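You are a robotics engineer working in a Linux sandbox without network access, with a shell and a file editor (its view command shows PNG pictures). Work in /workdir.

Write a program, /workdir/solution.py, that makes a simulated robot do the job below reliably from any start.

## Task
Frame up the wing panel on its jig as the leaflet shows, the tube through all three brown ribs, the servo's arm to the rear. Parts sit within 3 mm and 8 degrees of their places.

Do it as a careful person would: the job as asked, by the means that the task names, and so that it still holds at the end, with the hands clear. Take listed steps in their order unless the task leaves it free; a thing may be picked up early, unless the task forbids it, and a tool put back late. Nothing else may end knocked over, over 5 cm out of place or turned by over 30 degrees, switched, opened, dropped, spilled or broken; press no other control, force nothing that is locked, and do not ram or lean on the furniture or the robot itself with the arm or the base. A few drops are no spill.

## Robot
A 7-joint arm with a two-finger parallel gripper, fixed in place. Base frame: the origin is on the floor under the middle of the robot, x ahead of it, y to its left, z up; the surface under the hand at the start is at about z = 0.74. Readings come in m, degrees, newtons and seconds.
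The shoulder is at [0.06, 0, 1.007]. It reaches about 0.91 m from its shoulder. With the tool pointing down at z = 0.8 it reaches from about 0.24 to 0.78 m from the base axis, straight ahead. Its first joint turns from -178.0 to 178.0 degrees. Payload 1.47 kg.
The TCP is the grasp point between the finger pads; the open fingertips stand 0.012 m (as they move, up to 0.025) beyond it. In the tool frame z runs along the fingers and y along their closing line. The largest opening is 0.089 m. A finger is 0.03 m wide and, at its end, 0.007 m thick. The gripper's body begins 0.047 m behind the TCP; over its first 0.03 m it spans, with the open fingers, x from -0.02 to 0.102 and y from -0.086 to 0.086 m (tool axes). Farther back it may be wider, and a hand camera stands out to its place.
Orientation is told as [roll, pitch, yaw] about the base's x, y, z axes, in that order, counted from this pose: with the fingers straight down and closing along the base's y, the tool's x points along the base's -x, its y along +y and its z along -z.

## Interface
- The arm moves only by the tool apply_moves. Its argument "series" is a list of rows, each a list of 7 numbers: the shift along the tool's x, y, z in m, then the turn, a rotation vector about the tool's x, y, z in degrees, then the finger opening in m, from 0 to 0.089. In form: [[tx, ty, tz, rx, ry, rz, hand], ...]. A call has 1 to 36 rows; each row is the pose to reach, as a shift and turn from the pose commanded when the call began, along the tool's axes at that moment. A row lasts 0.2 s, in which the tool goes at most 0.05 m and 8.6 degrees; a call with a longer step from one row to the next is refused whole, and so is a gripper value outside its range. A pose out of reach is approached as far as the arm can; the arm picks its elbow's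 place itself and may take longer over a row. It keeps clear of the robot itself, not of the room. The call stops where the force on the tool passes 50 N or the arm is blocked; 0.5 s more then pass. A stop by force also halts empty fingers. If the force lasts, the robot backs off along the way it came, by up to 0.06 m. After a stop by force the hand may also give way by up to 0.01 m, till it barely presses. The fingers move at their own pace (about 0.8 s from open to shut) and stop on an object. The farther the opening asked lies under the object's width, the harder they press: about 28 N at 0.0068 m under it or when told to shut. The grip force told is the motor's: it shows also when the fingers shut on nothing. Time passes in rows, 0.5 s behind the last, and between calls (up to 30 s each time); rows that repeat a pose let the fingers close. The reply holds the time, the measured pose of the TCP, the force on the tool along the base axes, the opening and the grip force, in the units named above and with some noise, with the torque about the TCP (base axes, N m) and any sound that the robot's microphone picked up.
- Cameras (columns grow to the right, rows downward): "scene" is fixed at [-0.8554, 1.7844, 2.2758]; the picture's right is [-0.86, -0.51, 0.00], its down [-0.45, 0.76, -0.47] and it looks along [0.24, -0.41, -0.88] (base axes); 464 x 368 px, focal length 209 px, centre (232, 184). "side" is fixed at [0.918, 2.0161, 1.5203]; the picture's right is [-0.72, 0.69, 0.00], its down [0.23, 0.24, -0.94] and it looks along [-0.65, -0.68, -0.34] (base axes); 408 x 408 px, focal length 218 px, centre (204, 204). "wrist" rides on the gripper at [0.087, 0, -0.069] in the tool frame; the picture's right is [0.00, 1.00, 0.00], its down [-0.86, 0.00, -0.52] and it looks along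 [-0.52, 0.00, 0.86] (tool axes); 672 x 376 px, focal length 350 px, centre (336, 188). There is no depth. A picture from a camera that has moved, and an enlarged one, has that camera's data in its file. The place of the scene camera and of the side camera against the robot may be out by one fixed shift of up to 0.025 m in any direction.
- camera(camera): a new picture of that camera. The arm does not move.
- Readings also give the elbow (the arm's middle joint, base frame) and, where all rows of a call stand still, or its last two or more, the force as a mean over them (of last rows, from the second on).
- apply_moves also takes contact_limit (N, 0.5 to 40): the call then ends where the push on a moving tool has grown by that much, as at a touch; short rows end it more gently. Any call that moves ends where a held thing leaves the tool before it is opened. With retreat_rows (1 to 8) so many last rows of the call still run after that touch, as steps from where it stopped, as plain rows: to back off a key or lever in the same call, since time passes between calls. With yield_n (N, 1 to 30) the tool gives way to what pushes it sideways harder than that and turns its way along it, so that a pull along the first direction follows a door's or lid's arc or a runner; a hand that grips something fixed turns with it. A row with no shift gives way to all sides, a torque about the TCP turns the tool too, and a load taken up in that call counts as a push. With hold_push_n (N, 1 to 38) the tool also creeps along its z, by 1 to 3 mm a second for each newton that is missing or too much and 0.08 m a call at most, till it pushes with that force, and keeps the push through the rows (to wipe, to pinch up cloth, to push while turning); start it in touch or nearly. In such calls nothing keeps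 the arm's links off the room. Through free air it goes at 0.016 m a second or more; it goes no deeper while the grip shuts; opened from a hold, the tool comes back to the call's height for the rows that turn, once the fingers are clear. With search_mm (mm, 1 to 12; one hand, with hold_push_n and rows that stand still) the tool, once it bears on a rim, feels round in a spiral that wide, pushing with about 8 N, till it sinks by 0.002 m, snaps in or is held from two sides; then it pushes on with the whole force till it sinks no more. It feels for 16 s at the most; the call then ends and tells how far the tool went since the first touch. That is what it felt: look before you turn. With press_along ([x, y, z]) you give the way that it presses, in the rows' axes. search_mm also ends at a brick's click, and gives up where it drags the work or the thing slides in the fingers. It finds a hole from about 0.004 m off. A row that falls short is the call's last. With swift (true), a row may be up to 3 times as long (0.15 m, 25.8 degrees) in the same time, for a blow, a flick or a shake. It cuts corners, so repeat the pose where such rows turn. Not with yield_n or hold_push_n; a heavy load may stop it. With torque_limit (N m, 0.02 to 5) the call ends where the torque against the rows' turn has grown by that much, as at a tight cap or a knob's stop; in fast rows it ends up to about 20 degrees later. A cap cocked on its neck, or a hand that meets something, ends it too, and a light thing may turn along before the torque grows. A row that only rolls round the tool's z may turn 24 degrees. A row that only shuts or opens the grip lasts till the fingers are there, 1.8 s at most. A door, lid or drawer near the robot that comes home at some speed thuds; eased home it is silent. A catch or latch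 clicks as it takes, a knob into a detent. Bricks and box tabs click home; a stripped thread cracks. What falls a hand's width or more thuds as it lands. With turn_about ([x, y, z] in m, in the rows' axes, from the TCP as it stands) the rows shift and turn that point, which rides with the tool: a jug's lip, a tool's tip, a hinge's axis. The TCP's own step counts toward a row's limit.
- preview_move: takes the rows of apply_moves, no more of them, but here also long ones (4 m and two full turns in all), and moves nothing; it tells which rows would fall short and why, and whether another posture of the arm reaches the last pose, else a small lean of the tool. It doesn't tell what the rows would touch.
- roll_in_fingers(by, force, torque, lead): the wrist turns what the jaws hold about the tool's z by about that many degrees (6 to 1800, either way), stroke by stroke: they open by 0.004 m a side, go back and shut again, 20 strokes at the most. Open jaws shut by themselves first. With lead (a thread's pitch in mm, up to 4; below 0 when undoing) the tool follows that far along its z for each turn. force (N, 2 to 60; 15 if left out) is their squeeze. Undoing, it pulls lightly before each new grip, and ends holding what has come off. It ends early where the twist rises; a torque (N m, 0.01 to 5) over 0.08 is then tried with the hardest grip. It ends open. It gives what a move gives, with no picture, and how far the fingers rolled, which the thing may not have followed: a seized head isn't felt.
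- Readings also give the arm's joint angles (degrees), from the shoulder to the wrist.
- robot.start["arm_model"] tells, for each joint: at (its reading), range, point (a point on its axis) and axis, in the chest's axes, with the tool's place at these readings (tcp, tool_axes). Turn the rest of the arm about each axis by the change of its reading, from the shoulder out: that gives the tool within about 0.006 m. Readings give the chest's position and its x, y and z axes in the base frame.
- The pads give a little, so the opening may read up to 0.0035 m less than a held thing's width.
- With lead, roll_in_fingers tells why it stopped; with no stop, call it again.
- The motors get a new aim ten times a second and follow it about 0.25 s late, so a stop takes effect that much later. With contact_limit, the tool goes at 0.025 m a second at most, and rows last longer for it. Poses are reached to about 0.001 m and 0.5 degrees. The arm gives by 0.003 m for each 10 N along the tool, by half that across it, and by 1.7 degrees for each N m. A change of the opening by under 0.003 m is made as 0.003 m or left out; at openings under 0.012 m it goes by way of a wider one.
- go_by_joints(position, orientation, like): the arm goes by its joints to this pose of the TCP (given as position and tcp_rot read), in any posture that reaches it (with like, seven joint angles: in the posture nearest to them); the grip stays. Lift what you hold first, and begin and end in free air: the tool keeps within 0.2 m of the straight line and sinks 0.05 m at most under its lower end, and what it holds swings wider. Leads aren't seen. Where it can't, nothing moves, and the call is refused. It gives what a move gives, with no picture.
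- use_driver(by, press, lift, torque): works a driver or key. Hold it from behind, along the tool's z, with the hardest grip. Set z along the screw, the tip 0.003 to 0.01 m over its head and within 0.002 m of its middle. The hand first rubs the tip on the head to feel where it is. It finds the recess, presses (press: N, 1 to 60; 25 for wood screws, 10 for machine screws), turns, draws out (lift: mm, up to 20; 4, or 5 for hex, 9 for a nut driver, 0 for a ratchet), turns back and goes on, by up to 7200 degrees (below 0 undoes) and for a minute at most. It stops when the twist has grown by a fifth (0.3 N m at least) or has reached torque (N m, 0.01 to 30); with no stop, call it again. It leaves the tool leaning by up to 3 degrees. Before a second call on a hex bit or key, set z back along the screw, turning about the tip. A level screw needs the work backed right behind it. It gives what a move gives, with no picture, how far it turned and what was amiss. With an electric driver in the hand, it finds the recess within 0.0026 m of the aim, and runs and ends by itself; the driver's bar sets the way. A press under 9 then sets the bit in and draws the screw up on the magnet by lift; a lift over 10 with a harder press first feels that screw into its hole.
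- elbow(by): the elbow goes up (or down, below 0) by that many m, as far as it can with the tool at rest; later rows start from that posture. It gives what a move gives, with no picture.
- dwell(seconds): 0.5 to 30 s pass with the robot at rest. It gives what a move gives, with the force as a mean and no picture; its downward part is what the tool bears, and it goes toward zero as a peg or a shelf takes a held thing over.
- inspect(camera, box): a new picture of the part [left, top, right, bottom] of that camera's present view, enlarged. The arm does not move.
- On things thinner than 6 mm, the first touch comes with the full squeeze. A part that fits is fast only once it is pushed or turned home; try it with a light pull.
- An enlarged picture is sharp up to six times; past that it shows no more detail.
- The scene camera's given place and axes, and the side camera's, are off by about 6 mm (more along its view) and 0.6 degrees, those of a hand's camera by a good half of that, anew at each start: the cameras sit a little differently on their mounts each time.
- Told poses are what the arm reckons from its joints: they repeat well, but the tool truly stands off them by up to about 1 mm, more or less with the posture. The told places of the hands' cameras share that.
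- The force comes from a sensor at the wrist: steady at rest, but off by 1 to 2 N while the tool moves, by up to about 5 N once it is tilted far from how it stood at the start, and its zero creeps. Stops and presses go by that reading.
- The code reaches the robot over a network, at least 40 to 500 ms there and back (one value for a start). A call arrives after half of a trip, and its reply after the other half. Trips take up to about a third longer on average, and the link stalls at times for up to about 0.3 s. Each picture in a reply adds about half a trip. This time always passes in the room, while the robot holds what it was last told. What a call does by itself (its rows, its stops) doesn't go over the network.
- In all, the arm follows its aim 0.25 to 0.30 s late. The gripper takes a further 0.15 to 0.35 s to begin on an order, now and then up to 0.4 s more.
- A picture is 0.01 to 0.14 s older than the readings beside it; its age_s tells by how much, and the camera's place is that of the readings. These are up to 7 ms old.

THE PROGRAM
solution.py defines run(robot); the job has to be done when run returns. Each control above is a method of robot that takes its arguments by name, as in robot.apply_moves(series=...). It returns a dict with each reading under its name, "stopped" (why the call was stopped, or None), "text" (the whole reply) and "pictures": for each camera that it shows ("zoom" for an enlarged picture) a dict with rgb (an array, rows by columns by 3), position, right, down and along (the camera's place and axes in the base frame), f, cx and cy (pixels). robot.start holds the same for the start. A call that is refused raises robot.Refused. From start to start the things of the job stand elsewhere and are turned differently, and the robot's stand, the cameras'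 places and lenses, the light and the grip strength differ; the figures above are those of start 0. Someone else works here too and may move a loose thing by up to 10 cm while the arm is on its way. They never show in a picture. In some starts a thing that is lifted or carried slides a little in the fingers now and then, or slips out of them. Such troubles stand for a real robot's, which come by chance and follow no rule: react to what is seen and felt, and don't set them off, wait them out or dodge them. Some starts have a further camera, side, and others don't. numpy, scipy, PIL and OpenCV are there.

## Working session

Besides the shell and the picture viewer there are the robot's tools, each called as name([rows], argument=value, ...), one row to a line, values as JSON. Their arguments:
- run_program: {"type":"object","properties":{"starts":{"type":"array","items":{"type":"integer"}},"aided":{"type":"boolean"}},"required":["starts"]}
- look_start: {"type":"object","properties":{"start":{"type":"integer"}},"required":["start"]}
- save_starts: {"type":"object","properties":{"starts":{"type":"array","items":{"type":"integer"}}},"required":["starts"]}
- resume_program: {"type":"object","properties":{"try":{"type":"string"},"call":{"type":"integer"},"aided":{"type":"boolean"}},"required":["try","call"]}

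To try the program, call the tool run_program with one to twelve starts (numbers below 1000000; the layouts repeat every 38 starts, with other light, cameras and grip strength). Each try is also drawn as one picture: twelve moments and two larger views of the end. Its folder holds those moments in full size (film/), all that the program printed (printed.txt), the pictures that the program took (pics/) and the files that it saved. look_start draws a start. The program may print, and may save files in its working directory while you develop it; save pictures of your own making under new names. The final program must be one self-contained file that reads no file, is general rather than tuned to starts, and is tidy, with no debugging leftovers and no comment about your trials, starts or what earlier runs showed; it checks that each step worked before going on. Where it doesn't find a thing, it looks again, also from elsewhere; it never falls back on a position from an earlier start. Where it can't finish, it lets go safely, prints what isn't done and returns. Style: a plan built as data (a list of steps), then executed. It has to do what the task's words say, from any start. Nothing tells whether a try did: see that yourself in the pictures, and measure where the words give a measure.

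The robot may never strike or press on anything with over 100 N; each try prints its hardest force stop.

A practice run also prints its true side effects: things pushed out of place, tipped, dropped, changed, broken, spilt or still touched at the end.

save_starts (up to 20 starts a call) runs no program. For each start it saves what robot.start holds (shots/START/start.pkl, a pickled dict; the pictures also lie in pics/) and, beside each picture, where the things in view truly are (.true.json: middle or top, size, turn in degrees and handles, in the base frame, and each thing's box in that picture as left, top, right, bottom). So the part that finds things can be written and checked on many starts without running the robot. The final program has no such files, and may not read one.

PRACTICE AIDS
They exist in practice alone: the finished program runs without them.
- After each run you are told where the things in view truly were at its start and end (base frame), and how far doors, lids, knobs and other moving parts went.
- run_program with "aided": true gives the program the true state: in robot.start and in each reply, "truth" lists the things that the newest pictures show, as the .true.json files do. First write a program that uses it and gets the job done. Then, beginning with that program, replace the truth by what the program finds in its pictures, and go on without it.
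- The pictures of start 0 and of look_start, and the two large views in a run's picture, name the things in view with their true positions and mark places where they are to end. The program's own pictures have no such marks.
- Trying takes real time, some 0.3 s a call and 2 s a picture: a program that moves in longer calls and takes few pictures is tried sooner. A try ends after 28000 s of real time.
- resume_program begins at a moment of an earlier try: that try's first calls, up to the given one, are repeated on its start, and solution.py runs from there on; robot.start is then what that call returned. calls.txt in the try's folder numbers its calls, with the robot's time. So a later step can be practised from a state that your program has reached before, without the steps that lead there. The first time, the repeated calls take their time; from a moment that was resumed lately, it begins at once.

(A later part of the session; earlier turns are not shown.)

View /workdir/dev/m1.png

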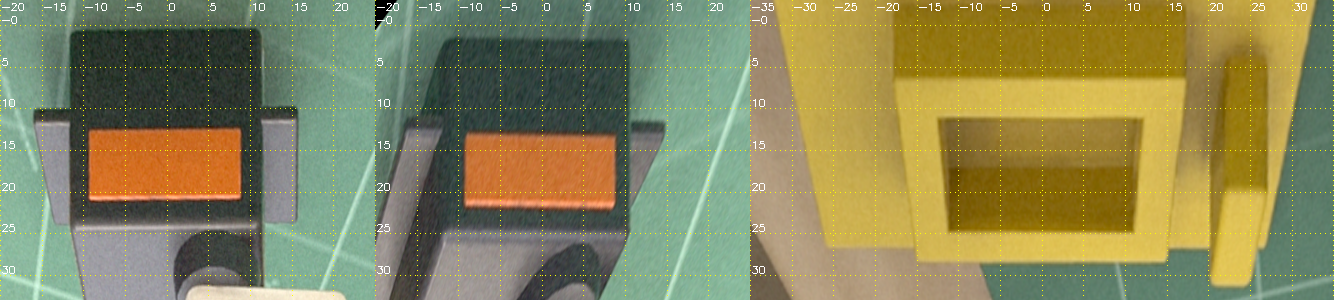

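```bash
mkdir -p /workdir/dev/src; cd /workdir/dev/src; cat > 10_geom.py <<'E'
"""Frames up the wing panel on its jig.

Lengths are in mm, angles in degrees, poses are 4 x 4 matrices. The jig's frame has its origin
in the middle of the jig's top, x towards the trailing edge, y towards the root and z up.
"""
from dataclasses import dataclass

import cv2
import numpy as np
from numpy.linalg import inv, norm
from scipy.spatial import ConvexHull
from scipy.spatial.transform import Rotation


class Trouble(Exception):
    """Something did not work out."""


# ---------------------------------------------------------------- poses

def frame(axes, origin):
    pose = np.eye(4)
    pose[:3, :3], pose[:3, 3] = axes, origin
    return pose


def at(x=0.0, y=0.0, z=0.0, yaw=0.0, pitch=0.0, roll=0.0):
    return frame(Rotation.from_euler("xyz", [roll, pitch, yaw], degrees=True).as_matrix(), [x, y, z])


def twist(step):
    """The pose of a shift and a rotation vector."""
    return frame(Rotation.from_rotvec(step[3:6], degrees=True).as_matrix(), step[:3])


def gap(a, b):
    """The shift and rotation vector that lead from pose a to pose b, in a's axes."""
    step = inv(a) @ b
    return np.r_[step[:3, 3], Rotation.from_matrix(step[:3, :3]).as_rotvec(degrees=True)]


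def apply(pose, points):
    return np.asarray(points, float) @ pose[:3, :3].T + pose[:3, 3]


def unit(vectors):
    return vectors / np.maximum(norm(vectors, axis=-1, keepdims=True), 1e-9)


def heading(pose):
    return np.degrees(np.arctan2(pose[1, 0], pose[0, 0]))


def wrap(angle):
    return (angle + 180) % 360 - 180


DOWN = at(roll=180)  # the fingers point down, the camera is on the +x side


E
cat > 20_shapes.py <<'E'
# ---------------------------------------------------------------- shapes

def box(xs, ys, zs):
    return np.array([(x, y, z) for x in xs for y in ys for z in zs], float)


def plate(outline, half=1.5):
    """An x-z outline, thickened along y."""
    return np.array([(x, y, z) for x, z in outline for y in (-half, half)], float)


def bar(section, half=172):
    """A y-z section, drawn out along x."""
    return np.array([(x, y, z) for y, z in section for x in (-half, half)], float)


def circle(a, b, radius, corners=24):
    turns = np.linspace(0, 2 * np.pi, corners, endpoint=False)
    return np.c_[a + radius * np.cos(turns), b + radius * np.sin(turns)]


def post(outline, low, high):
    """An x-y outline, drawn out along z."""
    return np.array([(x, y, z) for x, y in outline for z in (low, high)], float)


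def dots(a, b, step):
    """Points spread along the segment from a to b, and its direction at each."""
    a, b = np.asarray(a, float), np.asarray(b, float)
    length = norm(b - a)
    count = max(int(length / step), 3 if length > 2.5 else 1)
    return a + np.outer((np.arange(count) + 0.5) / count, b - a), np.tile(unit(b - a), (count, 1))


class Solid:
    """A union of convex pieces that rays can be cast against."""

    def __init__(self, pieces):
        faces = [np.unique(ConvexHull(piece).equations.round(5), axis=0) for piece in pieces]
        most = max(map(len, faces))
        self.faces = np.array([np.resize(planes, (most, 4)) for planes in faces])
        self.corners = np.vstack(pieces)

    def hit(self, eye, points, swell=0.0):
        """Where the ray from eye through each point first enters: 1 at the point, inf for a miss."""
        slope = self.faces[..., :3] @ (points - eye).T
        height = (self.faces[..., :3] @ eye + self.faces[..., 3] - swell)[..., None]
        crossing = -height / np.where(abs(slope) < 1e-9, 1e-9, slope)
        enter = np.where(slope <= -1e-9, crossing, 0).max(1)
        leave = np.where(slope > -1e-9, crossing, np.inf).min(1)
        return np.where(enter < leave, enter, np.inf).min(0)


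class Shape(Solid):
    """A part's solid with its paint and points along its edges. Its origin is under its middle."""

    def __init__(self, paint, pieces):
        super().__init__(pieces)
        self.paint, self.pieces = paint, pieces
        self.hull = Solid([self.corners])
        rows = []
        for piece in pieces:
            hull = ConvexHull(piece)
            for i, neighbours in enumerate(hull.neighbors):
                for k, j in enumerate(neighbours):
                    one, two = hull.equations[i, :3], hull.equations[j, :3]
                    if i < j and one @ two < 0.9999:
                        points, along = dots(*piece[np.delete(hull.simplices[i], k)], 2.5)
                        rows.append(np.c_[points, along, np.tile(np.r_[one, two], (len(points), 1))])
        self.edges = np.vstack(rows).reshape(-1, 4, 3)

    def outline(self, eye):
        """Points of the silhouette seen from eye, with their edge's and their outward direction."""
        points, along, one, two = self.edges.transpose(1, 0, 2)
        sight = eye - points
        rim = (one * sight).sum(1) * (two * sight).sum(1) < 0
        points, along, normal = points[rim], along[rim], (one + two)[rim]
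        out = unit(np.cross(along, sight[rim]))
        out *= np.sign((out * normal).sum(1))[:, None]
        free = np.isinf(self.hit(eye, points + 0.15 * out)) & np.isinf(self.hit(eye, points + 0.8 * out))
        return points[free], along[free], out[free]


def rib_shape(paint):
    return Shape(paint, [plate(outline) for outline in (
        [(-62, 0), (-62, 14), (-54, 20), (-44, 23.5), (-37, 24.4), (-36.2, 23.4), (-36.2, 0)],
        [(-36.2, 0), (-36.2, 19), (-33.75, 19), (-33.75, 0)],
        [(-33.75, 8.2), (-33.75, 19), (-30.25, 19), (-30.25, 8.2)],
        [(-30.25, 0), (-30.25, 19), (-27.8, 19), (-27.8, 0)],
        [(-27.8, 0), (-27.8, 24), (-27, 25), (-16, 24.8), (4, 22.5), (24, 19), (36.25, 15.7), (36.25, 0)],
        [(36.25, 6.2), (36.25, 15.7), (39.75, 14.8), (39.75, 6.2)],
        [(39.75, 0), (39.75, 14.8), (62, 9), (62, 0)])])


def spar_shape(paint, height):
    """A comb: a rail with teeth between the slots for the ribs."""
    stops = np.r_[-173.75, STATIONS, 173.75]
    teeth = [(a + 1.75, b - 1.75) for a, b in zip(stops, stops[1:])]
    return Shape(paint, [box((-172, 172), (-1.5, 1.5), (0, height / 2))] + [
        plate([(a, height / 2), (a, height - 1), (a + (a > -172), height),
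               (b - (b < 172), height), (b, height - 1), (b, height / 2)]) for a, b in teeth])


STATIONS = np.arange(160, -161, -40)  # the ribs' places along the span, from the root on
MAT = -12                             # the height of the mat that the jig and the racks stand on

ROOT_RIB, WING_RIB = rib_shape("wood"), rib_shape("wood")
TALL_SPAR, LOW_SPAR = spar_shape("wood", 16), spar_shape("wood", 12)
TOP_SPAR = Shape("black", [box((-172, 172), (-4, 4), (0, 6))])
LEADING_EDGE = Shape("wood", [bar([(5.5, 0), (5.5, 14), (0, 12.2), (-4, 8.6), (-5.5, 5), (-5.3, 1.5), (-4, 0)])])
TRAILING_EDGE = Shape("wood", [bar([(-13, 0), (-13, 9), (13, 2.5), (13, 0)])])
TUBE = Shape("black", [bar(circle(0, 4, 4), 75)])
MOUNT = Shape("yellow", [box((-31.5, 31.5), (-17.5, 17.5), (0, 2.5)),
                         box((-16.5, 16.5), (-10.5, 10.5), (2.5, 11.5)),
                         box((21, 26), (-6, 6), (2.5, 20))])
SERVO = Shape("black", [box((-11.5, 11.5), (-6, 6), (0, 23.5)),
                        box((-16, 16), (-5.8, 5.8), (9, 10.6)),
                        post(circle(5.5, 0, 5.5, 12), 23.5, 27.5),
                        post([(2, -2), (2, 2), (3.5, 3), (21, 2.2), (22, 1.2), (22, -1.2), (21, -2.2), (3.5, -3)],
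                             28, 30)])


def jig_lines():
    """The thin white lines of the plan on the jig."""
    lines = [((x, -170), (x, 170)) for x in (-76.9, 83.9)]
    lines += [((x, y - 35), (x, y - 5)) for x in (-66.15, -37.9, -34.2, 32.05, 36.05, 58.05) for y in STATIONS[:-1]]
    lines += [((a, y + side), (b, y + side)) for y in STATIONS[3:] for side in (-1.87, 1.87)
              for a, b in ((-63, -41), (-31, 29), (39, 55))]
    lines += [((a, y), (b, y)) for y in (-171.7, 172) for a, b in ((-75, -68), (60, 82))]
    return [np.vstack(rows) for rows in zip(*[dots((*a, 0), (*b, 0), 4) for a, b in lines])]


def jig_borders():
    """The borders of the jig's blue: points, their directions, and the way out of the blue."""
    borders = [((-88, 190), (100, 190)), ((100, 190), (100, -190)), ((100, -190), (-100, -190)),
               ((-100, -190), (-100, 118)), ((-90, 122), (-90, 188)),
               ((-31, -76.2), (29.4, -76.2)), ((29.4, -76.2), (29.4, -43.8)),
               ((29.4, -43.8), (-31, -43.8)), ((-31, -43.8), (-31, -76.2))]
    borders += [((-60 * side - 4, y + 2.2 * side), (60 * side - 4, y + 2.2 * side))[::-1]
                for y in STATIONS[:3] for side in (-1, 1)]
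    points, along = [np.vstack(rows) for rows in zip(*[dots((*a, 0), (*b, 0), 4) for a, b in borders])]
    return points, along, np.cross([0, 0, 1], along)


JIG_LINES, JIG_BORDERS = jig_lines(), jig_borders()
JIG = Solid([box((-100, 100), (-190, 190), (MAT, 0))])
JIG_FITTINGS = Solid([box((x - 8, x + 8), (y * 164, y * 178.5), (0, 9)) for x in (-36, 34) for y in (-1, 1)]
                     + [box((x - 3, x + 3), (y - 3, y + 3), (0, 9)) for x, y in
                        [(x, y) for x in (-80.5, 87.5) for y in (-145, -60, 60, 145)]
                        + [(x, y) for x in (-71.5, 67.5) for y in (-175.5, 175.5)]])


def finger_length(opening):
    """How far the fingertips stand beyond the TCP."""
    return np.interp(opening, (0, 25, 60, 89), (21.0, 20.5, 16.0, 8.0))


def fingers(opening):
    """What the fingers hide, in the tool's frame."""
    tip, inner = finger_length(opening), opening / 2
    return Solid([box(xs, (side * inner, side * (inner + thick)), (-60, tip - back)) for side in (-1, 1)
                  for xs, thick, back in (((-15, 15), 7.5, 0), ((-15, 15), 15, 12), ((-20, 20), 45, 22))])


E
cat > 30_vision.py <<'E'
# ---------------------------------------------------------------- pictures

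JIG_BLUE = np.array([88, 123, 168])
PAINTS = {  # per paint: a measure that is higher on it than round it, and the least step at its edge
    "wood": (lambda r, g, b: (r - b) / (r + b + 10), 0.12),
    "yellow": (lambda r, g, b: np.clip((r - b) / (r + b + 10), 0.2, 1), 0.12),
    "black": (lambda r, g, b: -np.log(np.sqrt((r - g) ** 2 + (g - b) ** 2) + 15), 0.25),
    "blue": (lambda r, g, b: (b - np.maximum(r, g)) / (b + np.maximum(r, g) + 10), 0.07),
    "line": (lambda r, g, b: np.log(r + g + b + 30), 0.03),
}


class View:
    """A picture of the hand camera, with the place of the camera and of what hides things from it."""

    def __init__(self, picture, balance, mounting):
        self.rgb = cv2.GaussianBlur(picture["rgb"].astype(np.float32), (0, 0), 0.6) * np.float32(balance)
        self.f, self.centre = picture["f"], np.array([picture["cx"], picture["cy"]]) - 0.5
        axes = Rotation.from_matrix(np.transpose([picture[k] for k in ("right", "down", "along")]))
        self.told = frame(axes.as_matrix(), np.array(picture["position"]) * 1000)
        self.pose = self.told @ mounting
        self.screens = []  # (solid, pose) of the fingers
        self.channels = {}

    def channel(self, paint):
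        if paint not in self.channels:
            self.channels[paint] = PAINTS[paint][0](*cv2.split(self.rgb)).astype(np.float32)
        return self.channels[paint]

    def pixels(self, points, pose=np.eye(4)):
        """Where points given in the frame pose show; those behind the camera fall far outside."""
        seen = apply(inv(self.pose) @ pose, points)
        return seen[..., :2] / np.maximum(seen[..., 2:], 1e-3) * self.f + self.centre

    def inside(self, pixels, margin=0):
        return ((pixels > margin) & (pixels < np.array(self.rgb.shape[1::-1]) - 1 - margin)).all(-1)

    def ground(self, pixels, height):
        """The points at that height which show at these pixels."""
        rays = np.c_[(pixels - self.centre) / self.f, np.ones(len(pixels))] @ self.pose[:3, :3].T
        return self.pose[:3, 3] + rays * ((height - self.pose[2, 3]) / np.minimum(rays[:, 2], -1e-3))[:, None]

    def hit(self, solid, pose, points, swell=0.0):
        back = inv(pose)
        return solid.hit(apply(back, self.pose[:3, 3]), apply(back, points), swell)

    def clear(self, points, screens, swell=0.8):
        """Which points are in the picture and hidden neither by the fingers nor by these screens."""
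        free = self.inside(self.pixels(points), 3)
        for solid, pose in [*self.screens, *screens]:
            free[free] = self.hit(solid, pose, points[free], swell) > 1
        return free

    def trace(self, paint, pose, points, along, out, reach):
        """Looks across each point's edge, reach to either side, for the paint's border or a thin line."""
        spots = self.pixels(points, pose)
        tangent = unit(self.pixels(points + 0.1 * along, pose) - spots)
        normal = tangent[:, ::-1] * (-1, 1)
        if out is not None:
            normal *= np.sign(((self.pixels(points + 0.1 * out, pose) - spots) * normal).sum(1))[:, None]
        scale = self.f / apply(inv(self.pose) @ pose, points)[:, 2]
        span = max(reach * np.median(scale), 1.5)
        steps = np.arange(-np.ceil(span) - 3, np.ceil(span) + 3.1, 0.5)
        grid = np.float32(spots[:, None] + normal[:, None] * steps[:, None])
        profile = np.mean([cv2.remap(self.channel(paint), grid + np.float32(k * tangent[:, None]), None,
                                     cv2.INTER_LINEAR, borderMode=cv2.BORDER_REPLICATE) for k in (-1, 0, 1)], 0)
        before, middle, after = profile[:, :-10], profile[:, 5:-5], profile[:, 10:]
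        if out is None:
            answer, strength = middle - (before + after) / 2, middle - np.maximum(before, after)
        else:
            answer, strength = profile[:, 3:-7] - profile[:, 7:-3], before - after
        steps = steps[6:-6]
        left, peak, right = answer[:, :-2], answer[:, 1:-1], answer[:, 2:]
        good = (peak >= left) & (peak > right) & (peak > 0) & (strength[:, 1:-1] > PAINTS[paint][1])
        best = np.arange(len(points)), np.argmax(good * peak * np.exp(-(steps / span) ** 2), 1)
        bend = np.minimum(left[best] - 2 * peak[best] + right[best], -1e-9)
        shift = steps[best[1]] + np.clip(0.25 * (left[best] - right[best]) / bend, -0.5, 0.5)
        found = good[best]
        return Match(self, points[found], (spots + normal * shift[:, None])[found], normal[found], scale[found],
                     len(points))


@dataclass
class Match:
    """Points of a model and the edges found for them in one view."""
    view: View
    points: np.ndarray
    spots: np.ndarray
    normals: np.ndarray
    scales: np.ndarray
    sought: int

    def misses(self, pose):
        return ((self.view.pixels(self.points, pose) - self.spots) * self.normals).sum(1) / self.scales


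def solve(misses, spread, start, width):
    """The step that makes the misses small, outliers aside, where it is expected within spread of zero."""
    step, stiffness = start.copy(), np.diag(1 / np.square(spread))
    for _ in range(5):
        miss = misses(step)
        slopes = np.transpose([(misses(step + 0.01 * nudge) - miss) / 0.01 for nudge in np.eye(len(step))])
        weighted = slopes.T / (1 + (miss / width) ** 2) / 0.3 ** 2
        step -= np.linalg.solve(weighted @ slopes + stiffness, weighted @ miss + stiffness @ step)
    return step


@dataclass
class Fit:
    """A fitted pose, the share of the model's visible points that lie on an edge there, and their number."""
    pose: np.ndarray
    share: float
    count: int
    matches: list


def fit(match, guess, spread, reaches, pivot=np.eye(4)):
    """Moves a model from guess onto the edges that match(pose, reach) finds; spread is in pivot's axes."""
    def posed(step):
        return guess @ pivot @ twist(step) @ inv(pivot)

    step = np.zeros(6)
    for reach in reaches:
        matches = match(posed(step), reach)
        if sum(len(m.points) for m in matches) < 8:
            return Fit(guess, 0.0, 0, [])
        step = solve(lambda s: np.concatenate([m.misses(posed(s)) for m in matches]), spread, step, reach / 2.5)
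    count = sum(np.sum(abs(m.misses(posed(step))) < 0.45) for m in matches)
    return Fit(posed(step), count / sum(m.sought for m in matches), int(count), matches)


def fit_shape(views, shape, guess, spread, reaches, others=(), pivot=np.eye(4)):
    """Fits a part's silhouette. others are the (shape, pose) of parts that may hide it or blend with it."""
    def match(pose, reach):
        matches = []
        for view in views:
            points, along, out = shape.outline(apply(inv(pose), view.pose[:3, 3]))
            beside = apply(pose, points + 0.5 * out)
            free = view.clear(beside, [], swell=0.0) & view.clear(apply(pose, points - 0.5 * out), [], swell=0.0)
            for other, place in others:
                depth = view.hit(other.hull, place, beside[free], 0.3)
                free[free] = np.isinf(depth) if other.paint == shape.paint else depth > 0.98
            if free.any():
                matches.append(view.trace(shape.paint, pose, points[free], along[free], out[free], reach))
        return matches

    return fit(match, guess, spread, reaches, pivot)


def fit_jig(view, guess, others=(), rough=0):
    """Fits the jig by its printed lines; if it may be rough mm off, by the borders of its blue first."""
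    screens = [(shape.hull, place) for shape, place in others]

    def matcher(paint, points, along, out=None):
        def match(pose, reach):
            free = view.clear(apply(pose, points), [*screens, (JIG_FITTINGS, pose)])
            if not free.any():
                return []
            return [view.trace(paint, pose, points[free], along[free], None if out is None else out[free], reach)]
        return match

    if rough:
        guess = fit(matcher("blue", *JIG_BORDERS), guess, (rough, rough, rough, 0.3, 0.3, 2),
                    (rough, rough / 2, 2, 1.5)).pose
    return fit(matcher("line", *JIG_LINES), guess, (2, 2, 2, 0.1, 0.1, 0.5), (1.5, 1, 0.7))


def blobs(mask):
    """The pixels of each connected patch of a mask, the largest first."""
    count, labels, stats, _ = cv2.connectedComponentsWithStats(np.uint8(mask))
    for label in sorted(range(1, count), key=lambda k: -stats[k, cv2.CC_STAT_AREA]):
        yield np.argwhere(labels == label)[:, ::-1]


def rectangle(points):
    """The middle, length, width and heading of the smallest rectangle round some points."""
    middle, (a, b), angle = cv2.minAreaRect(np.float32(points[:, :2]))
    return np.array(middle), max(a, b), min(a, b), angle + 90 * (b > a)


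def spot_jig(view, height):
    """The rough pose of the jig if the largest blue patch is all of it, and that patch's middle."""
    blue = view.channel("blue") > 0.05
    patch = next(blobs(cv2.morphologyEx(np.uint8(blue), cv2.MORPH_CLOSE, np.ones((7, 7)))), ())
    if len(patch) < 1500:
        return None, None
    middle, length, width, angle = rectangle(view.ground(patch, height))
    if abs(length - 380) > 30 or abs(width - 200) > 20:
        return None, middle
    poses = [at(*middle, height, angle + turn) for turn in (90, -90)]
    bays = [np.clip(view.pixels([0, -60, 0], pose).astype(int), 0, np.array(blue.shape[::-1]) - 1) for pose in poses]
    return poses[np.argmax([view.channel("wood")[row, column] for column, row in bays])], middle


E
cat > 40_arm.py <<'E'
# ---------------------------------------------------------------- the arm and its camera

OPEN, SHUT = 89.0, 0.0
SHOULDER_REACH = 628  # how far from the shoulder the wrist's bend may go with the elbow still bent


class Arm:
    """Straight moves of the tool, in the base frame."""

    def __init__(self, robot):
        self.robot, self.opening = robot, OPEN
        self.read(robot.start)
        self.aim = self.pose
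        self.shoulder = (np.array(robot.start["arm_model"]["point"][1]) + robot.start["chest position"]) * 1000

    def read(self, reply):
        self.reply = reply
        roll, pitch, yaw = reply["tcp_rot"]
        self.pose = at(*np.array(reply["position"]) * 1000, yaw, pitch, roll) @ at(pitch=180)
        self.width = reply["grip_width"] * 1000
        self.force = np.array(reply.get("mean force") or reply["contact_force"])
        return reply

    def reaches(self, pose):
        """Whether the tool can take this pose without stretching the arm out."""
        arm = apply(pose, (0, 0, -247)) - self.shoulder
        along = arm @ pose[:3, 2]
        return np.hypot(along, norm(arm - along * pose[:3, 2]) - 76) < SHOULDER_REACH

    def move(self, goal, pace=35.0, turn=7.0, rest=2, **options):
        """Goes straight to goal, by pace mm or turn degrees a row. Tells whether nothing stopped it."""
        while True:
            way = gap(self.aim, goal)
            count = int(max(norm(way[:3]) / pace, norm(way[3:]) / turn)) + 1
            rows = [way * k / count for k in range(1, min(count, 32) + 1)]
            last = count <= 32
            series = [[*map(float, row[:3] / 1000), *map(float, row[3:]), self.opening / 1000]
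                      for row in rows + rows[-1:] * (rest * last)]
            reply = self.read(self.robot.apply_moves(series=series, **options))
            self.aim = self.aim @ twist(rows[-1])
            if reply["stopped"] or norm(gap(self.aim, self.pose)[:3]) > 8:
                self.aim = self.pose
                return False
            if last:
                return True

    def go(self, goal, **options):
        """A move through free air."""
        if not self.move(goal, **options):
            raise Trouble(f"the arm did not get through ({self.reply['stopped'] or 'out of reach'})")

    def rise(self, by, **options):
        self.go(at(z=by) @ self.aim, **options)

    def grip(self, opening):
        self.opening = float(opening)
        self.move(self.aim, rest=0)

    def wait(self):
        self.read(self.robot.dwell(seconds=0.5))

    def wrist_turn(self, pose):
        """The last joint's angle at this pose, if the elbow stands upright."""
        return wrap(self.bearing(pose) - heading(pose))

    def bearing(self, pose):
        x, y, _ = apply(pose, (0, 0, -247)) - self.shoulder
        return np.degrees(np.arctan2(y, x))

    def swing(self, goal):
        """Goes to goal by the joints, into the posture with the elbow upright. High over the table only."""
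        roll, pitch, yaw = Rotation.from_matrix((goal @ at(pitch=180))[:3, :3]).as_euler("xyz", degrees=True)
        like = [self.bearing(goal), 10, 0, 110, 0, 60, np.clip(self.wrist_turn(goal), -170, 170)]
        try:
            self.read(self.robot.go_by_joints(position=[float(v) for v in goal[:3, 3] / 1000],
                                              orientation=[float(roll), float(pitch), float(yaw)],
                                              like=[float(v) for v in like]))
        except self.robot.Refused as refusal:
            raise Trouble(f"the arm cannot get there ({refusal})")
        self.wait()
        self.aim = goal if norm(gap(goal, self.pose)[:3]) < 3 else self.pose
        if self.reply["stopped"]:
            raise Trouble(f"the arm was stopped ({self.reply['stopped']})")


class Eye:
    """The hand camera, and how it really sits on the hand."""

    def __init__(self, arm):
        self.arm, self.balance, self.mounting = arm, np.ones(3), np.eye(4)
        self.seat = inv(arm.pose) @ View(arm.robot.start["pictures"]["wrist"], self.balance, self.mounting).told

    def view(self, picture):
        view = View(picture, self.balance, self.mounting)
        view.tool = view.told @ inv(self.seat)
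        view.screens = [(fingers(self.arm.width), view.tool)]
        return view

    def look(self):
        return self.view(self.arm.robot.camera(camera="wrist")["pictures"]["wrist"])

    def zoom(self, wide, points, margin=12):
        """An enlarged picture of the part of the wide view that holds these points."""
        spots, size = wide.pixels(points), np.array(wide.rgb.shape[1::-1])
        low = np.clip(spots.min(0) - margin, 0, size - 30)
        high = np.clip(spots.max(0) + margin, low + 30, size)
        reply = self.arm.robot.inspect(camera="wrist", box=[int(v) for v in (*low, *high)])
        return self.view(reply["pictures"]["zoom"])

    def stance(self, target, distance, yaw, pitch=0.0, above=8.0):
        """The tool's pose from which target shows that far away, that many degrees over the picture's middle."""
        tool = at(yaw=yaw, pitch=pitch) @ DOWN
        camera = tool @ self.seat @ self.mounting @ at(roll=above)
        return at(*(np.asarray(target) - apply(camera, (0, 0, distance)))) @ tool


E
cat > 50_job.py <<'E'
# ---------------------------------------------------------------- the job

TABLE = 740  # about the height of the table


class Builder:
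    def __init__(self, robot):
        self.arm = Arm(robot)
        self.eye = Eye(self.arm)
        self.jig = None

    def find_jig(self):
        """Looks from the start, then from above each blue patch, then round the table."""
        view = self.eye.view(self.arm.robot.start["pictures"]["wrist"])
        lookouts = [apply(at(yaw=yaw), (520, 0, 0))[:2] for yaw in (0, -40, 40, -80, 80)]
        _, middle = spot_jig(view, TABLE - 2 * MAT)
        for _ in range(10):
            if middle is None and not lookouts:
                break
            x, y = lookouts.pop(0) if middle is None else middle
            self.arm.swing(self.eye.stance((x, y, TABLE), 400, np.degrees(np.arctan2(y, x)), -20))
            view = self.eye.look()
            pose, seen = spot_jig(view, TABLE - 2 * MAT)
            if pose is not None:
                spots = view.pixels(JIG_LINES[0] + (0, 0, 0), pose)
                self.jig = pose
                return
            middle = seen if seen is not None and norm(seen - (x, y)) > 30 else None
        raise Trouble("the jig is not to be seen")

    def calibrate(self):
        """Finds the camera's seat and colour cast and the jig's pose from views of the jig all round."""
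        sights, seats = [], []
        for distance, yaw, pitch in ((270, 0, -25), (200, 0, -30), (200, 0, 5), (210, 90, -25), (210, 90, 10),
                                     (210, -90, 10), (210, -90, -25)):
            self.arm.swing(self.eye.stance(self.jig[:3, 3], distance, heading(self.jig) + yaw, pitch))
            view = self.eye.look()
            seats.append(gap(self.eye.seat, inv(self.arm.pose) @ view.told))
            found = fit_jig(view, self.jig, rough=12)
            if found.share > 0.5:
                sights += found.matches
                self.jig = found.pose
        if len(sights) < 5:
            raise Trouble("the jig's plan cannot be made out")

        def misses(step):
            for sight in sights:
                sight.view.pose = sight.view.told @ twist(step)
            return np.concatenate([sight.misses(self.jig @ twist(step[6:])) for sight in sights])

        step = np.zeros(12)
        for width in (10, 1, 0.3):
            step = solve(misses, (5, 5, 5, 1, 1, 1) * 2, step, width)
        misses(step)
        self.jig = self.jig @ twist(step[6:])
        self.eye.mounting = twist(step)
        self.eye.seat = self.eye.seat @ twist(np.mean(seats, 0))
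        view = sights[0].view
        spots = view.pixels([(x, y - 20, 0) for x in (-50, 10, 45, 70) for y in STATIONS[:-1]], self.jig)
        columns, rows = spots[view.inside(spots)].astype(int).T
        blue = np.median(view.rgb[rows, columns], 0) / JIG_BLUE
        self.eye.balance = blue.mean() / blue


E
cat > ../build.sh <<'E'
#!/bin/bash
# build.sh [tail]
cd /workdir/dev; cat src/*.py > main.py
if [ -n "$1" ]; then cat main.py "$@" > ../solution.py; else cp main.py ../solution.py; fi
python3 -m py_compile ../solution.py && echo built
E
chmod +x ../build.sh; cd ..; cat > t1.py <<'E'
import pickle,time
np.set_printoptions(precision=2,suppress=True,linewidth=170)
def sh(T): return gap(np.eye(4),T)
def run(robot):
    b=Builder(robot);a=b.arm
    global fit_jig
    fj=fit_jig
    def fit_jig(*x,**k):
        t=time.process_time();f=fj(*x,**k);print('jig',round(f.share,2),f.count,sh(f.pose),round(time.process_time()-t,2),a.reply['joint angles']);return f
    b.find_jig();print(sh(b.jig))
    b.calibrate();print('JIG',sh(b.jig),'X',sh(b.eye.mounting),'cam',(b.eye.seat@b.eye.mounting)[:3,3],b.eye.balance)
    a.swing(b.jig@at(0,0,120)@DOWN)
    for w in (0,12,26,40,60,89):
        a.grip(w)
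        a.go(b.jig@at(0,0,finger_length(w)+7)@DOWN)
        f0=a.force
        v=b.eye.look();J=fit_jig(v,b.jig).pose
        ok=a.move(at(z=-14)@a.aim,pace=0.5,contact_limit=3.0,rest=0)
        if w==0: print(a.reply['text'])
        z1=(inv(J)@a.pose)[2,3];f1=a.force
        a.wait()
        print('touch',w,a.width,ok,z1,f1-f0,(inv(J)@a.pose)[2,3],a.force-f0)
        a.rise(15);print(gap(a.aim,a.pose))
    for bx in ([306,0,366,260],[286,100,386,200],[0,100,672,160]):
        p=robot.inspect(camera='wrist',box=bx)['pictures']['zoom'];print(bx,p['rgb'].shape,p['f'],p['cx'],p['cy'])
E
./build.sh t1.py
```

```text
built
```

run_program(starts=[0,8,16])

```text
start 0: the program ran to its end; ended at 80 s after 65 calls; force stops 0; side effects: none; picture: runs/010_start0/film.png
truly, at the start (base frame, m): tall slotted spar middle [0.5, -0.316, 0.757], turned 0.0 degrees; root rib middle [0.411, 0.248, 0.761], turned -90.0 degrees; root rib middle [0.576, 0.211, 0.761], turned -90.0 degrees; root rib middle [0.411, 0.137, 0.761], turned -90.0 degrees; wing rib middle [0.411, 0.285, 0.761], turned -90.0 degrees; wing rib middle [0.411, 0.211, 0.761], turned -90.0 degrees; wing rib middle [0.411, 0.174, 0.761], turned -90.0 degrees; wing rib middle [0.576, 0.285, 0.761], turned -90.0 degrees; wing rib middle [0.576, 0.248, 0.761], turned -90.0 degrees; wing rib middle [0.576, 0.174, 0.761], turned -90.0 degrees; carbon joiner tube middle [0.37, 0.02, 0.761], turned -90.0 degrees; carbon top spar middle [0.5, -0.384, 0.762], turned 0.0 degrees; leading edge strip middle [0.5, -0.418, 0.766], turned 0.0 degrees; trailing edge strip middle [0.5, -0.464, 0.763], turned 0.0 degrees; sunscreen middle [0.365, 0.535, 0.781], turned -100.0 degrees; wing jig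 middle [0.52, -0.09, 0.759], turned -90.0 degrees
truly, at the end (base frame, m): tall slotted spar middle [0.5, -0.316, 0.757], turned 0.0 degrees; root rib middle [0.576, 0.211, 0.761], turned -90.0 degrees; wing rib middle [0.411, 0.285, 0.761], turned -90.0 degrees; wing rib middle [0.576, 0.285, 0.761], turned -90.0 degrees; wing rib middle [0.576, 0.174, 0.761], turned -90.0 degrees; carbon top spar middle [0.5, -0.384, 0.762], turned 0.0 degrees; leading edge strip middle [0.5, -0.418, 0.766], turned 0.0 degrees; trailing edge strip middle [0.5, -0.464, 0.763], turned 0.0 degrees; wing jig middle [0.52, -0.09, 0.759], turned -90.0 degrees; green kit board middle [0.5, -0.09, 0.751], turned -90.0 degrees; wing panel leaflet middle [0.811, -0.043, 0.873], turned -88.0 degrees
 47.8, -86.1]
jig 1.0 513 [519.42 -88.67 756.23   0.07   0.01   0.06] 0.02 [-17.0, 8.6, -0.3, 121.9, 11.8, 53.3, 65.0]
jig 0.99 472 [519.51 -92.33 756.03   0.01  -0.09   0.08] 0.02 [27.9, 9.0, -22.5, 126.5, -28.0, 51.3, 114.6]
JIG [518.62 -90.54 761.47  -0.01   0.09   0.09] X [ 0.79  2.41 -5.16  0.07  0.02 -0.03] cam [ 86.83   1.04 -75.43] [0.92 1.   1.1 ]
jig 1.0 341 [518.78 -90.64 761.61   0.06   0.04   0.07] 0.01 [-11.4, 16.3, 0.3, 129.0, -0.3, 34.9, -11.1]
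time: 40.5
position: [0.5187, -0.0906, 0.7853]
tcp_rot: [0.1, -0.1, -179.9]
contact_force: [-0.6, -0.1, 0.7]
moment: [0.04, -0.06, -0.01]
grip_width: 0.0
gripper_force: 22.9
joint angles: [-11.4, 16.9, 0.3, 129.0, -0.3, 34.2, -11.1]
elbow: [0.1929, -0.027, 1.2719]
joints allow a turn about the tool's z of: [230.0, -200.0]
chest position: [-0.0, 0.0, 1.0071]
chest axes: [[1.0, 0.0, 0.0], [0.0, 1.0, 0.0], [0.0, 0.0, 1.0]]
stopped in row 13: the force on the tool changed by as much as was asked; the commanded pose now lies on the row's line, as far along as the tool got
touch 0 0.0 False 23.69237469692871 [-0.89  0.3   0.86] 23.79254966976214 [-0.71  0.26  0.63]
[-0.4  0.2 -0.4  0.   0.   0. ]
jig 1.0 341 [518.74 -90.64 761.67   0.07   0.02   0.09] 0.01 [-11.4, 16.4, 0.2, 128.9, -0.3, 34.8, -11.1]
touch 12 12.0 False 24.631527922277428 [-0.39  0.03  0.75] 24.63171584723034 [-0.16  0.    0.43]
[-0.1 -0.1  0.6  0.   0.   0. ]
jig 1.0 322 [518.68 -90.43 761.4    0.06   0.02   0.08] 0.01 [-11.3, 16.4, 0.2, 129.0, -0.3, 34.7, -11.0]
touch 26 25.9 False 24.802734774461328 [-0.21  0.08  0.47] 24.802819923974425 [-0.11  0.08  0.17]
[ 0.1  0.9  0.1 -0.1 -0.   0. ]
jig 1.0 311 [518.58 -90.68 761.45   0.06   0.05   0.09] 0.01 [-11.3, 16.8, 0.2, 128.8, -0.2, 34.5, -11.1]
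touch 40 40.0 False 23.654063691727288 [-0.26 -0.25  0.99] 23.754346918115857 [-0.24 -0.13  0.78]
[-0.3 -0.2  0.7 -0.1 -0.   0. ]
jig 1.0 285 [518.72 -90.46 761.36   0.06   0.05   0.09] 0.01 [-11.3, 17.0, 0.1, 129.0, -0.2, 34.0, -11.1]
touch 60 60.0 False 20.637158550737126 [-0.26  0.13  0.83] 20.637247189071218 [-0.26  0.11  0.69]
[ 0.1 -0.1 -0.2 -0.1 -0.   0. ]
jig 1.0 305 [518.66 -90.75 761.44   0.05   0.09   0.09] 0.01 [-11.2, 18.0, 0.1, 129.1, -0.2, 32.9, -11.1]
touch 89 88.8 False 11.855585549829811 [-0.51  0.07  0.58] 11.855734141475637 [-0.47 -0.03  0.45]
[ 0.4  0.   0.3 -0.1 -0.   0. ]
[306, 0, 366, 260] (376, 672, 3) 506.0 336.0 271.9
[286, 100, 386, 200] (376, 672, 3) 1315.6 336.0 330.9
[0, 100, 672, 160] (376, 672, 3) 349.9 336.0 188.0

start 8: the program ran to its end; ended at 84 s after 65 calls; force stops 0; side effects: none; picture: runs/010_start8/film.png
truly, at the start (base frame, m): tall slotted spar middle [0.6, -0.316, 0.757], turned 0.0 degrees; low slotted spar middle [0.6, -0.35, 0.755], turned 0.0 degrees; root rib middle [0.511, 0.248, 0.761], turned -90.0 degrees; root rib middle [0.676, 0.211, 0.761], turned -90.0 degrees; root rib middle [0.511, 0.137, 0.761], turned -90.0 degrees; wing rib middle [0.511, 0.285, 0.761], turned -90.0 degrees; wing rib middle [0.511, 0.211, 0.761], turned -90.0 degrees; wing rib middle [0.511, 0.174, 0.761], turned -90.0 degrees; wing rib middle [0.676, 0.285, 0.761], turned -90.0 degrees; wing rib middle [0.676, 0.248, 0.761], turned -90.0 degrees; wing rib middle [0.676, 0.174, 0.761], turned -90.0 degrees; carbon joiner tube middle [0.47, 0.02, 0.761], turned -90.0 degrees; servo mount middle [0.456, -0.159, 0.759], turned -139.0 degrees; wing servo middle [0.461, -0.247, 0.764], turned 46.0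 degrees; carbon top spar middle [0.6, -0.384, 0.762], turned 0.0 degrees; leading edge strip middle [0.6, -0.418, 0.766], turned 0.0 degrees
truly, at the end (base frame, m): tall slotted spar middle [0.6, -0.316, 0.757], turned 0.0 degrees; low slotted spar middle [0.6, -0.35, 0.755], turned 0.0 degrees; root rib middle [0.511, 0.248, 0.761], turned -90.0 degrees; root rib middle [0.676, 0.211, 0.761], turned -90.0 degrees; wing rib middle [0.511, 0.285, 0.761], turned -90.0 degrees; wing rib middle [0.676, 0.285, 0.761], turned -90.0 degrees; wing rib middle [0.676, 0.248, 0.761], turned -90.0 degrees; carbon top spar middle [0.6, -0.384, 0.762], turned 0.0 degrees; leading edge strip middle [0.6, -0.418, 0.766], turned 0.0 degrees; trailing edge strip middle [0.6, -0.464, 0.763], turned 0.0 degrees; wing jig middle [0.62, -0.09, 0.759], turned -90.0 degrees; green kit board middle [0.6, -0.09, 0.751], turned -90.0 degrees; wing panel leaflet middle [0.923, 0.002, 0.873], turned -86.0 degrees
8, -1.6, 102.8, -11.6, 54.4, -87.4]
jig 1.0 564 [622.93 -86.28 758.15   0.13  -0.1   -0.19] 0.02 [-15.2, 25.5, 0.0, 97.3, 11.1, 60.5, 69.2]
jig 0.99 475 [622.87 -89.47 755.33   0.17  -0.25  -0.22] 0.02 [23.5, 27.2, -20.9, 102.0, -19.0, 56.3, 105.9]
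JIG [620.18 -92.22 761.96  -0.03  -0.09  -0.01] X [ 2.69 -2.07 -6.84  0.    0.06 -0.18] cam [ 91.9    3.41 -74.66] [0.96 1.   1.04]
jig 1.0 397 [620.05 -92.42 761.82  -0.02  -0.01  -0.01] 0.01 [-8.8, 31.4, -0.6, 104.7, 0.5, 43.7, -9.6]
time: 41.2
position: [0.6202, -0.0922, 0.7855]
tcp_rot: [0.0, 0.2, 179.9]
contact_force: [-0.2, 0.0, 0.9]
moment: [-0.01, 0.0, 0.0]
grip_width: 0.0
gripper_force: 18.1
joint angles: [-8.8, 31.9, -0.6, 104.7, 0.5, 43.2, -9.6]
elbow: [0.257, -0.031, 1.228]
joints allow a turn about the tool's z of: [220.0, -200.0]
chest position: [0.0, 0.0001, 1.007]
chest axes: [[1.0, 0.0, 0.0], [0.0, 1.0, 0.0], [0.0, 0.0, 1.0]]
stopped in row 14: the force on the tool changed by as much as was asked; the commanded pose now lies on the row's line, as far along as the tool got
touch 0 0.0 False 23.675403380150783 [-0.19 -0.08  0.94] 23.67538976355604 [-0.31 -0.1   0.62]
[-0.1 -0.1 -0.1 -0.  -0.  -0. ]
jig 1.0 405 [620.1  -92.43 761.76  -0.03  -0.     0.  ] 0.01 [-8.9, 31.3, -0.6, 104.8, 0.5, 43.6, -9.6]
touch 12 12.0 False 24.742624098155034 [-0.16  0.16  0.48] 24.842622460104735 [-0.06  0.08  0.23]
[ 0.  -0.2 -0.2 -0.   0.1 -0. ]
jig 1.0 381 [620.12 -92.34 761.59  -0.02  -0.02  -0.  ] 0.01 [-8.8, 31.8, -0.6, 104.2, 0.3, 44.2, -9.8]
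touch 26 26.0 False 24.711574521406078 [-0.41 -0.08  0.97] 24.71149148642803 [-0.25  0.02  0.62]
[-0.3 -0.3  0.5  0.  -0.   0. ]
jig 1.0 350 [620.13 -92.41 761.67  -0.03  -0.04  -0.02] 0.01 [-8.8, 31.6, -0.6, 104.8, 0.5, 43.3, -9.6]
touch 40 40.0 False 23.732399723281446 [-0.38  0.29  1.05] 23.8323337665106 [-0.32  0.21  0.55]
[-0.1 -0.2 -0.  -0.   0.1  0. ]
jig 1.0 330 [620.1  -92.32 761.59  -0.01  -0.    -0.02] 0.01 [-8.8, 31.9, -0.6, 104.9, 0.6, 42.9, -9.6]
touch 60 60.1 False 20.808545266192027 [-0.15  0.05  0.56] 20.808524457540102 [-0.19  0.06  0.29]
[-0.   0.   0.1 -0.   0.1  0. ]
jig 1.0 335 [620.03 -92.28 761.64  -0.    -0.04  -0.02] 0.01 [-8.8, 32.9, -0.6, 104.8, 0.6, 42.0, -9.6]
touch 89 88.8 False 11.859559072713864 [-0.69  0.    1.  ] 11.959488781028767 [-0.48 -0.03  0.55]
[ 0.3  0.1 -0.3 -0.1 -0.3 -0. ]
[306, 0, 366, 260] (376, 672, 3) 506.0 336.0 271.9
[286, 100, 386, 200] (376, 672, 3) 1315.6 336.0 330.9
[0, 100, 672, 160] (376, 672, 3) 349.9 336.0 188.0

start 16: the program ran to its end; ended at 77 s after 65 calls; force stops 0; side effects: none; picture: runs/010_start16/film.png
truly, at the start (base frame, m): tall slotted spar middle [0.307, -0.542, 0.757], turned -45.0 degrees; root rib middle [0.643, -0.08, 0.761], turned -135.0 degrees; root rib middle [0.733, -0.222, 0.761], turned -135.0 degrees; root rib middle [0.564, -0.158, 0.761], turned -135.0 degrees; wing rib middle [0.669, -0.053, 0.761], turned -135.0 degrees; wing rib middle [0.617, -0.106, 0.761], turned -135.0 degrees; wing rib middle [0.59, -0.132, 0.761], turned -135.0 degrees; wing rib middle [0.786, -0.17, 0.761], turned -135.0 degrees; wing rib middle [0.76, -0.196, 0.761], turned -135.0 degrees; wing rib middle [0.707, -0.249, 0.761], turned -135.0 degrees; carbon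 joiner tube middle [0.453, -0.212, 0.761], turned -135.0 degrees; carbon top spar middle [0.259, -0.59, 0.762], turned -45.0 degrees; leading edge strip middle [0.235, -0.614, 0.766], turned -45.0 degrees; trailing edge strip middle [0.202, -0.646, 0.763], turned -45.0 degrees; green kit board middle [0.467, -0.382, 0.751], turned -135.0 degrees; wing jig middle [0.481, -0.396, 0.759], turned -135.0 degrees
truly, at the end (base frame, m): tall slotted spar middle [0.307, -0.542, 0.757], turned -45.0 degrees; carbon top spar middle [0.259, -0.59, 0.762], turned -45.0 degrees; leading edge strip middle [0.235, -0.614, 0.766], turned -45.0 degrees; trailing edge strip middle [0.202, -0.646, 0.763], turned -45.0 degrees; wing jig middle [0.481, -0.396, 0.759], turned -135.0 degrees; green kit board middle [0.467, -0.382, 0.751], turned -135.0 degrees; wing panel leaflet middle [0.793, -0.533, 0.873], turned -132.0 degrees
.4, 26.1, -0.9, 96.4, 12.1, 58.5, 80.2]
jig 0.99 482 [ 480.05 -393.74  764.14   -0.17    0.12  -44.68] 0.02 [-21.2, 31.5, -10.1, 91.6, -20.7, 65.2, 114.6]
JIG [ 482.82 -394.89  761.18    0.01    0.07  -45.04] X [-2.04 -0.35  2.94 -0.27 -0.22  0.34] cam [ 86.    -2.55 -66.89] [0.96 0.99 1.05]
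jig 1.0 280 [ 482.85 -394.84  761.35    0.05    0.07  -45.06] 0.01 [-42.9, 33.4, -0.2, 101.5, 0.3, 45.2, 1.7]
time: 38.2
position: [0.483, -0.3952, 0.785]
tcp_rot: [-0.1, -0.1, 135.0]
contact_force: [0.3, 0.2, 0.6]
moment: [-0.03, 0.05, 0.01]
grip_width: 0.0
gripper_force: 22.9
joint angles: [-42.8, 33.9, -0.2, 101.4, 0.3, 44.8, 1.7]
elbow: [0.2119, -0.141, 1.2211]
joints allow a turn about the tool's z of: [200.0, -210.0]
chest position: [-0.0001, -0.0, 1.0068]
chest axes: [[1.0, 0.0, 0.0], [0.0, 1.0, 0.0], [0.0, 0.0, 1.0]]
stopped in row 13: the force on the tool changed by as much as was asked; the commanded pose now lies on the row's line, as far along as the tool got
touch 0 0.0 False 23.6455143991833 [-0.17  0.05  1.06] 23.745514306639166 [-0.2   0.01  0.87]
[-0.49 -0.07  0.   -0.    0.    0.  ]
jig 1.0 291 [ 482.78 -394.91  761.22    0.04    0.07  -45.06] 0.01 [-42.7, 33.4, -0.4, 101.5, 0.4, 45.1, 1.7]
touch 12 12.200000000000001 False 24.574546985532947 [-0.32  0.21  0.77] 24.574625906484698 [-0.21  0.16  0.65]
[ 0.21 -0.07 -0.5  -0.    0.    0.  ]
jig 1.0 278 [ 482.96 -395.01  761.1     0.04    0.06  -45.06] 0.01 [-42.3, 33.4, -0.8, 101.6, 0.1, 44.9, 2.0]
touch 26 25.9 False 24.796008553245542 [0.24 0.19 1.03] 24.79610696745067 [0.16 0.22 0.75]
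[ 0.14  0.   -0.1   0.    0.1   0.  ]
jig 1.0 267 [ 482.76 -395.    761.26    0.05    0.1   -45.06] 0.01 [-42.5, 33.7, -0.6, 101.4, 0.7, 45.1, 1.4]
touch 40 40.0 False 23.643836379181835 [-0.29  0.37  0.94] 23.643966560615468 [-0.41  0.38  0.87]
[ 0.14 -0.14 -0.4  -0.    0.    0.  ]
jig 1.0 243 [ 482.81 -394.81  761.3     0.02    0.04  -45.05] 0.01 [-42.4, 34.0, -0.8, 101.4, 0.8, 44.7, 1.3]
touch 60 60.199999999999996 False 20.495902341491046 [0.13 0.24 1.05] 20.496072705624783 [0.14 0.34 0.6 ]
[-0.21 -0.07  0.3  -0.    0.    0.  ]
jig 1.0 276 [ 482.89 -394.84  761.2     0.03    0.09  -45.05] 0.01 [-42.3, 34.9, -1.0, 101.5, 1.0, 43.8, 1.2]
touch 89 89.0 False 11.597094186649542 [0.41 0.37 0.75] 11.59733472582434 [0.17 0.25 0.48]
[-0.49 -0.35 -0.2  -0.   -0.   -0.  ]
[306, 0, 366, 260] (376, 672, 3) 506.0 336.0 271.9
[286, 100, 386, 200] (376, 672, 3) 1315.6 336.0 330.9
[0, 100, 672, 160] (376, 672, 3) 349.9 336.0 188.0
```

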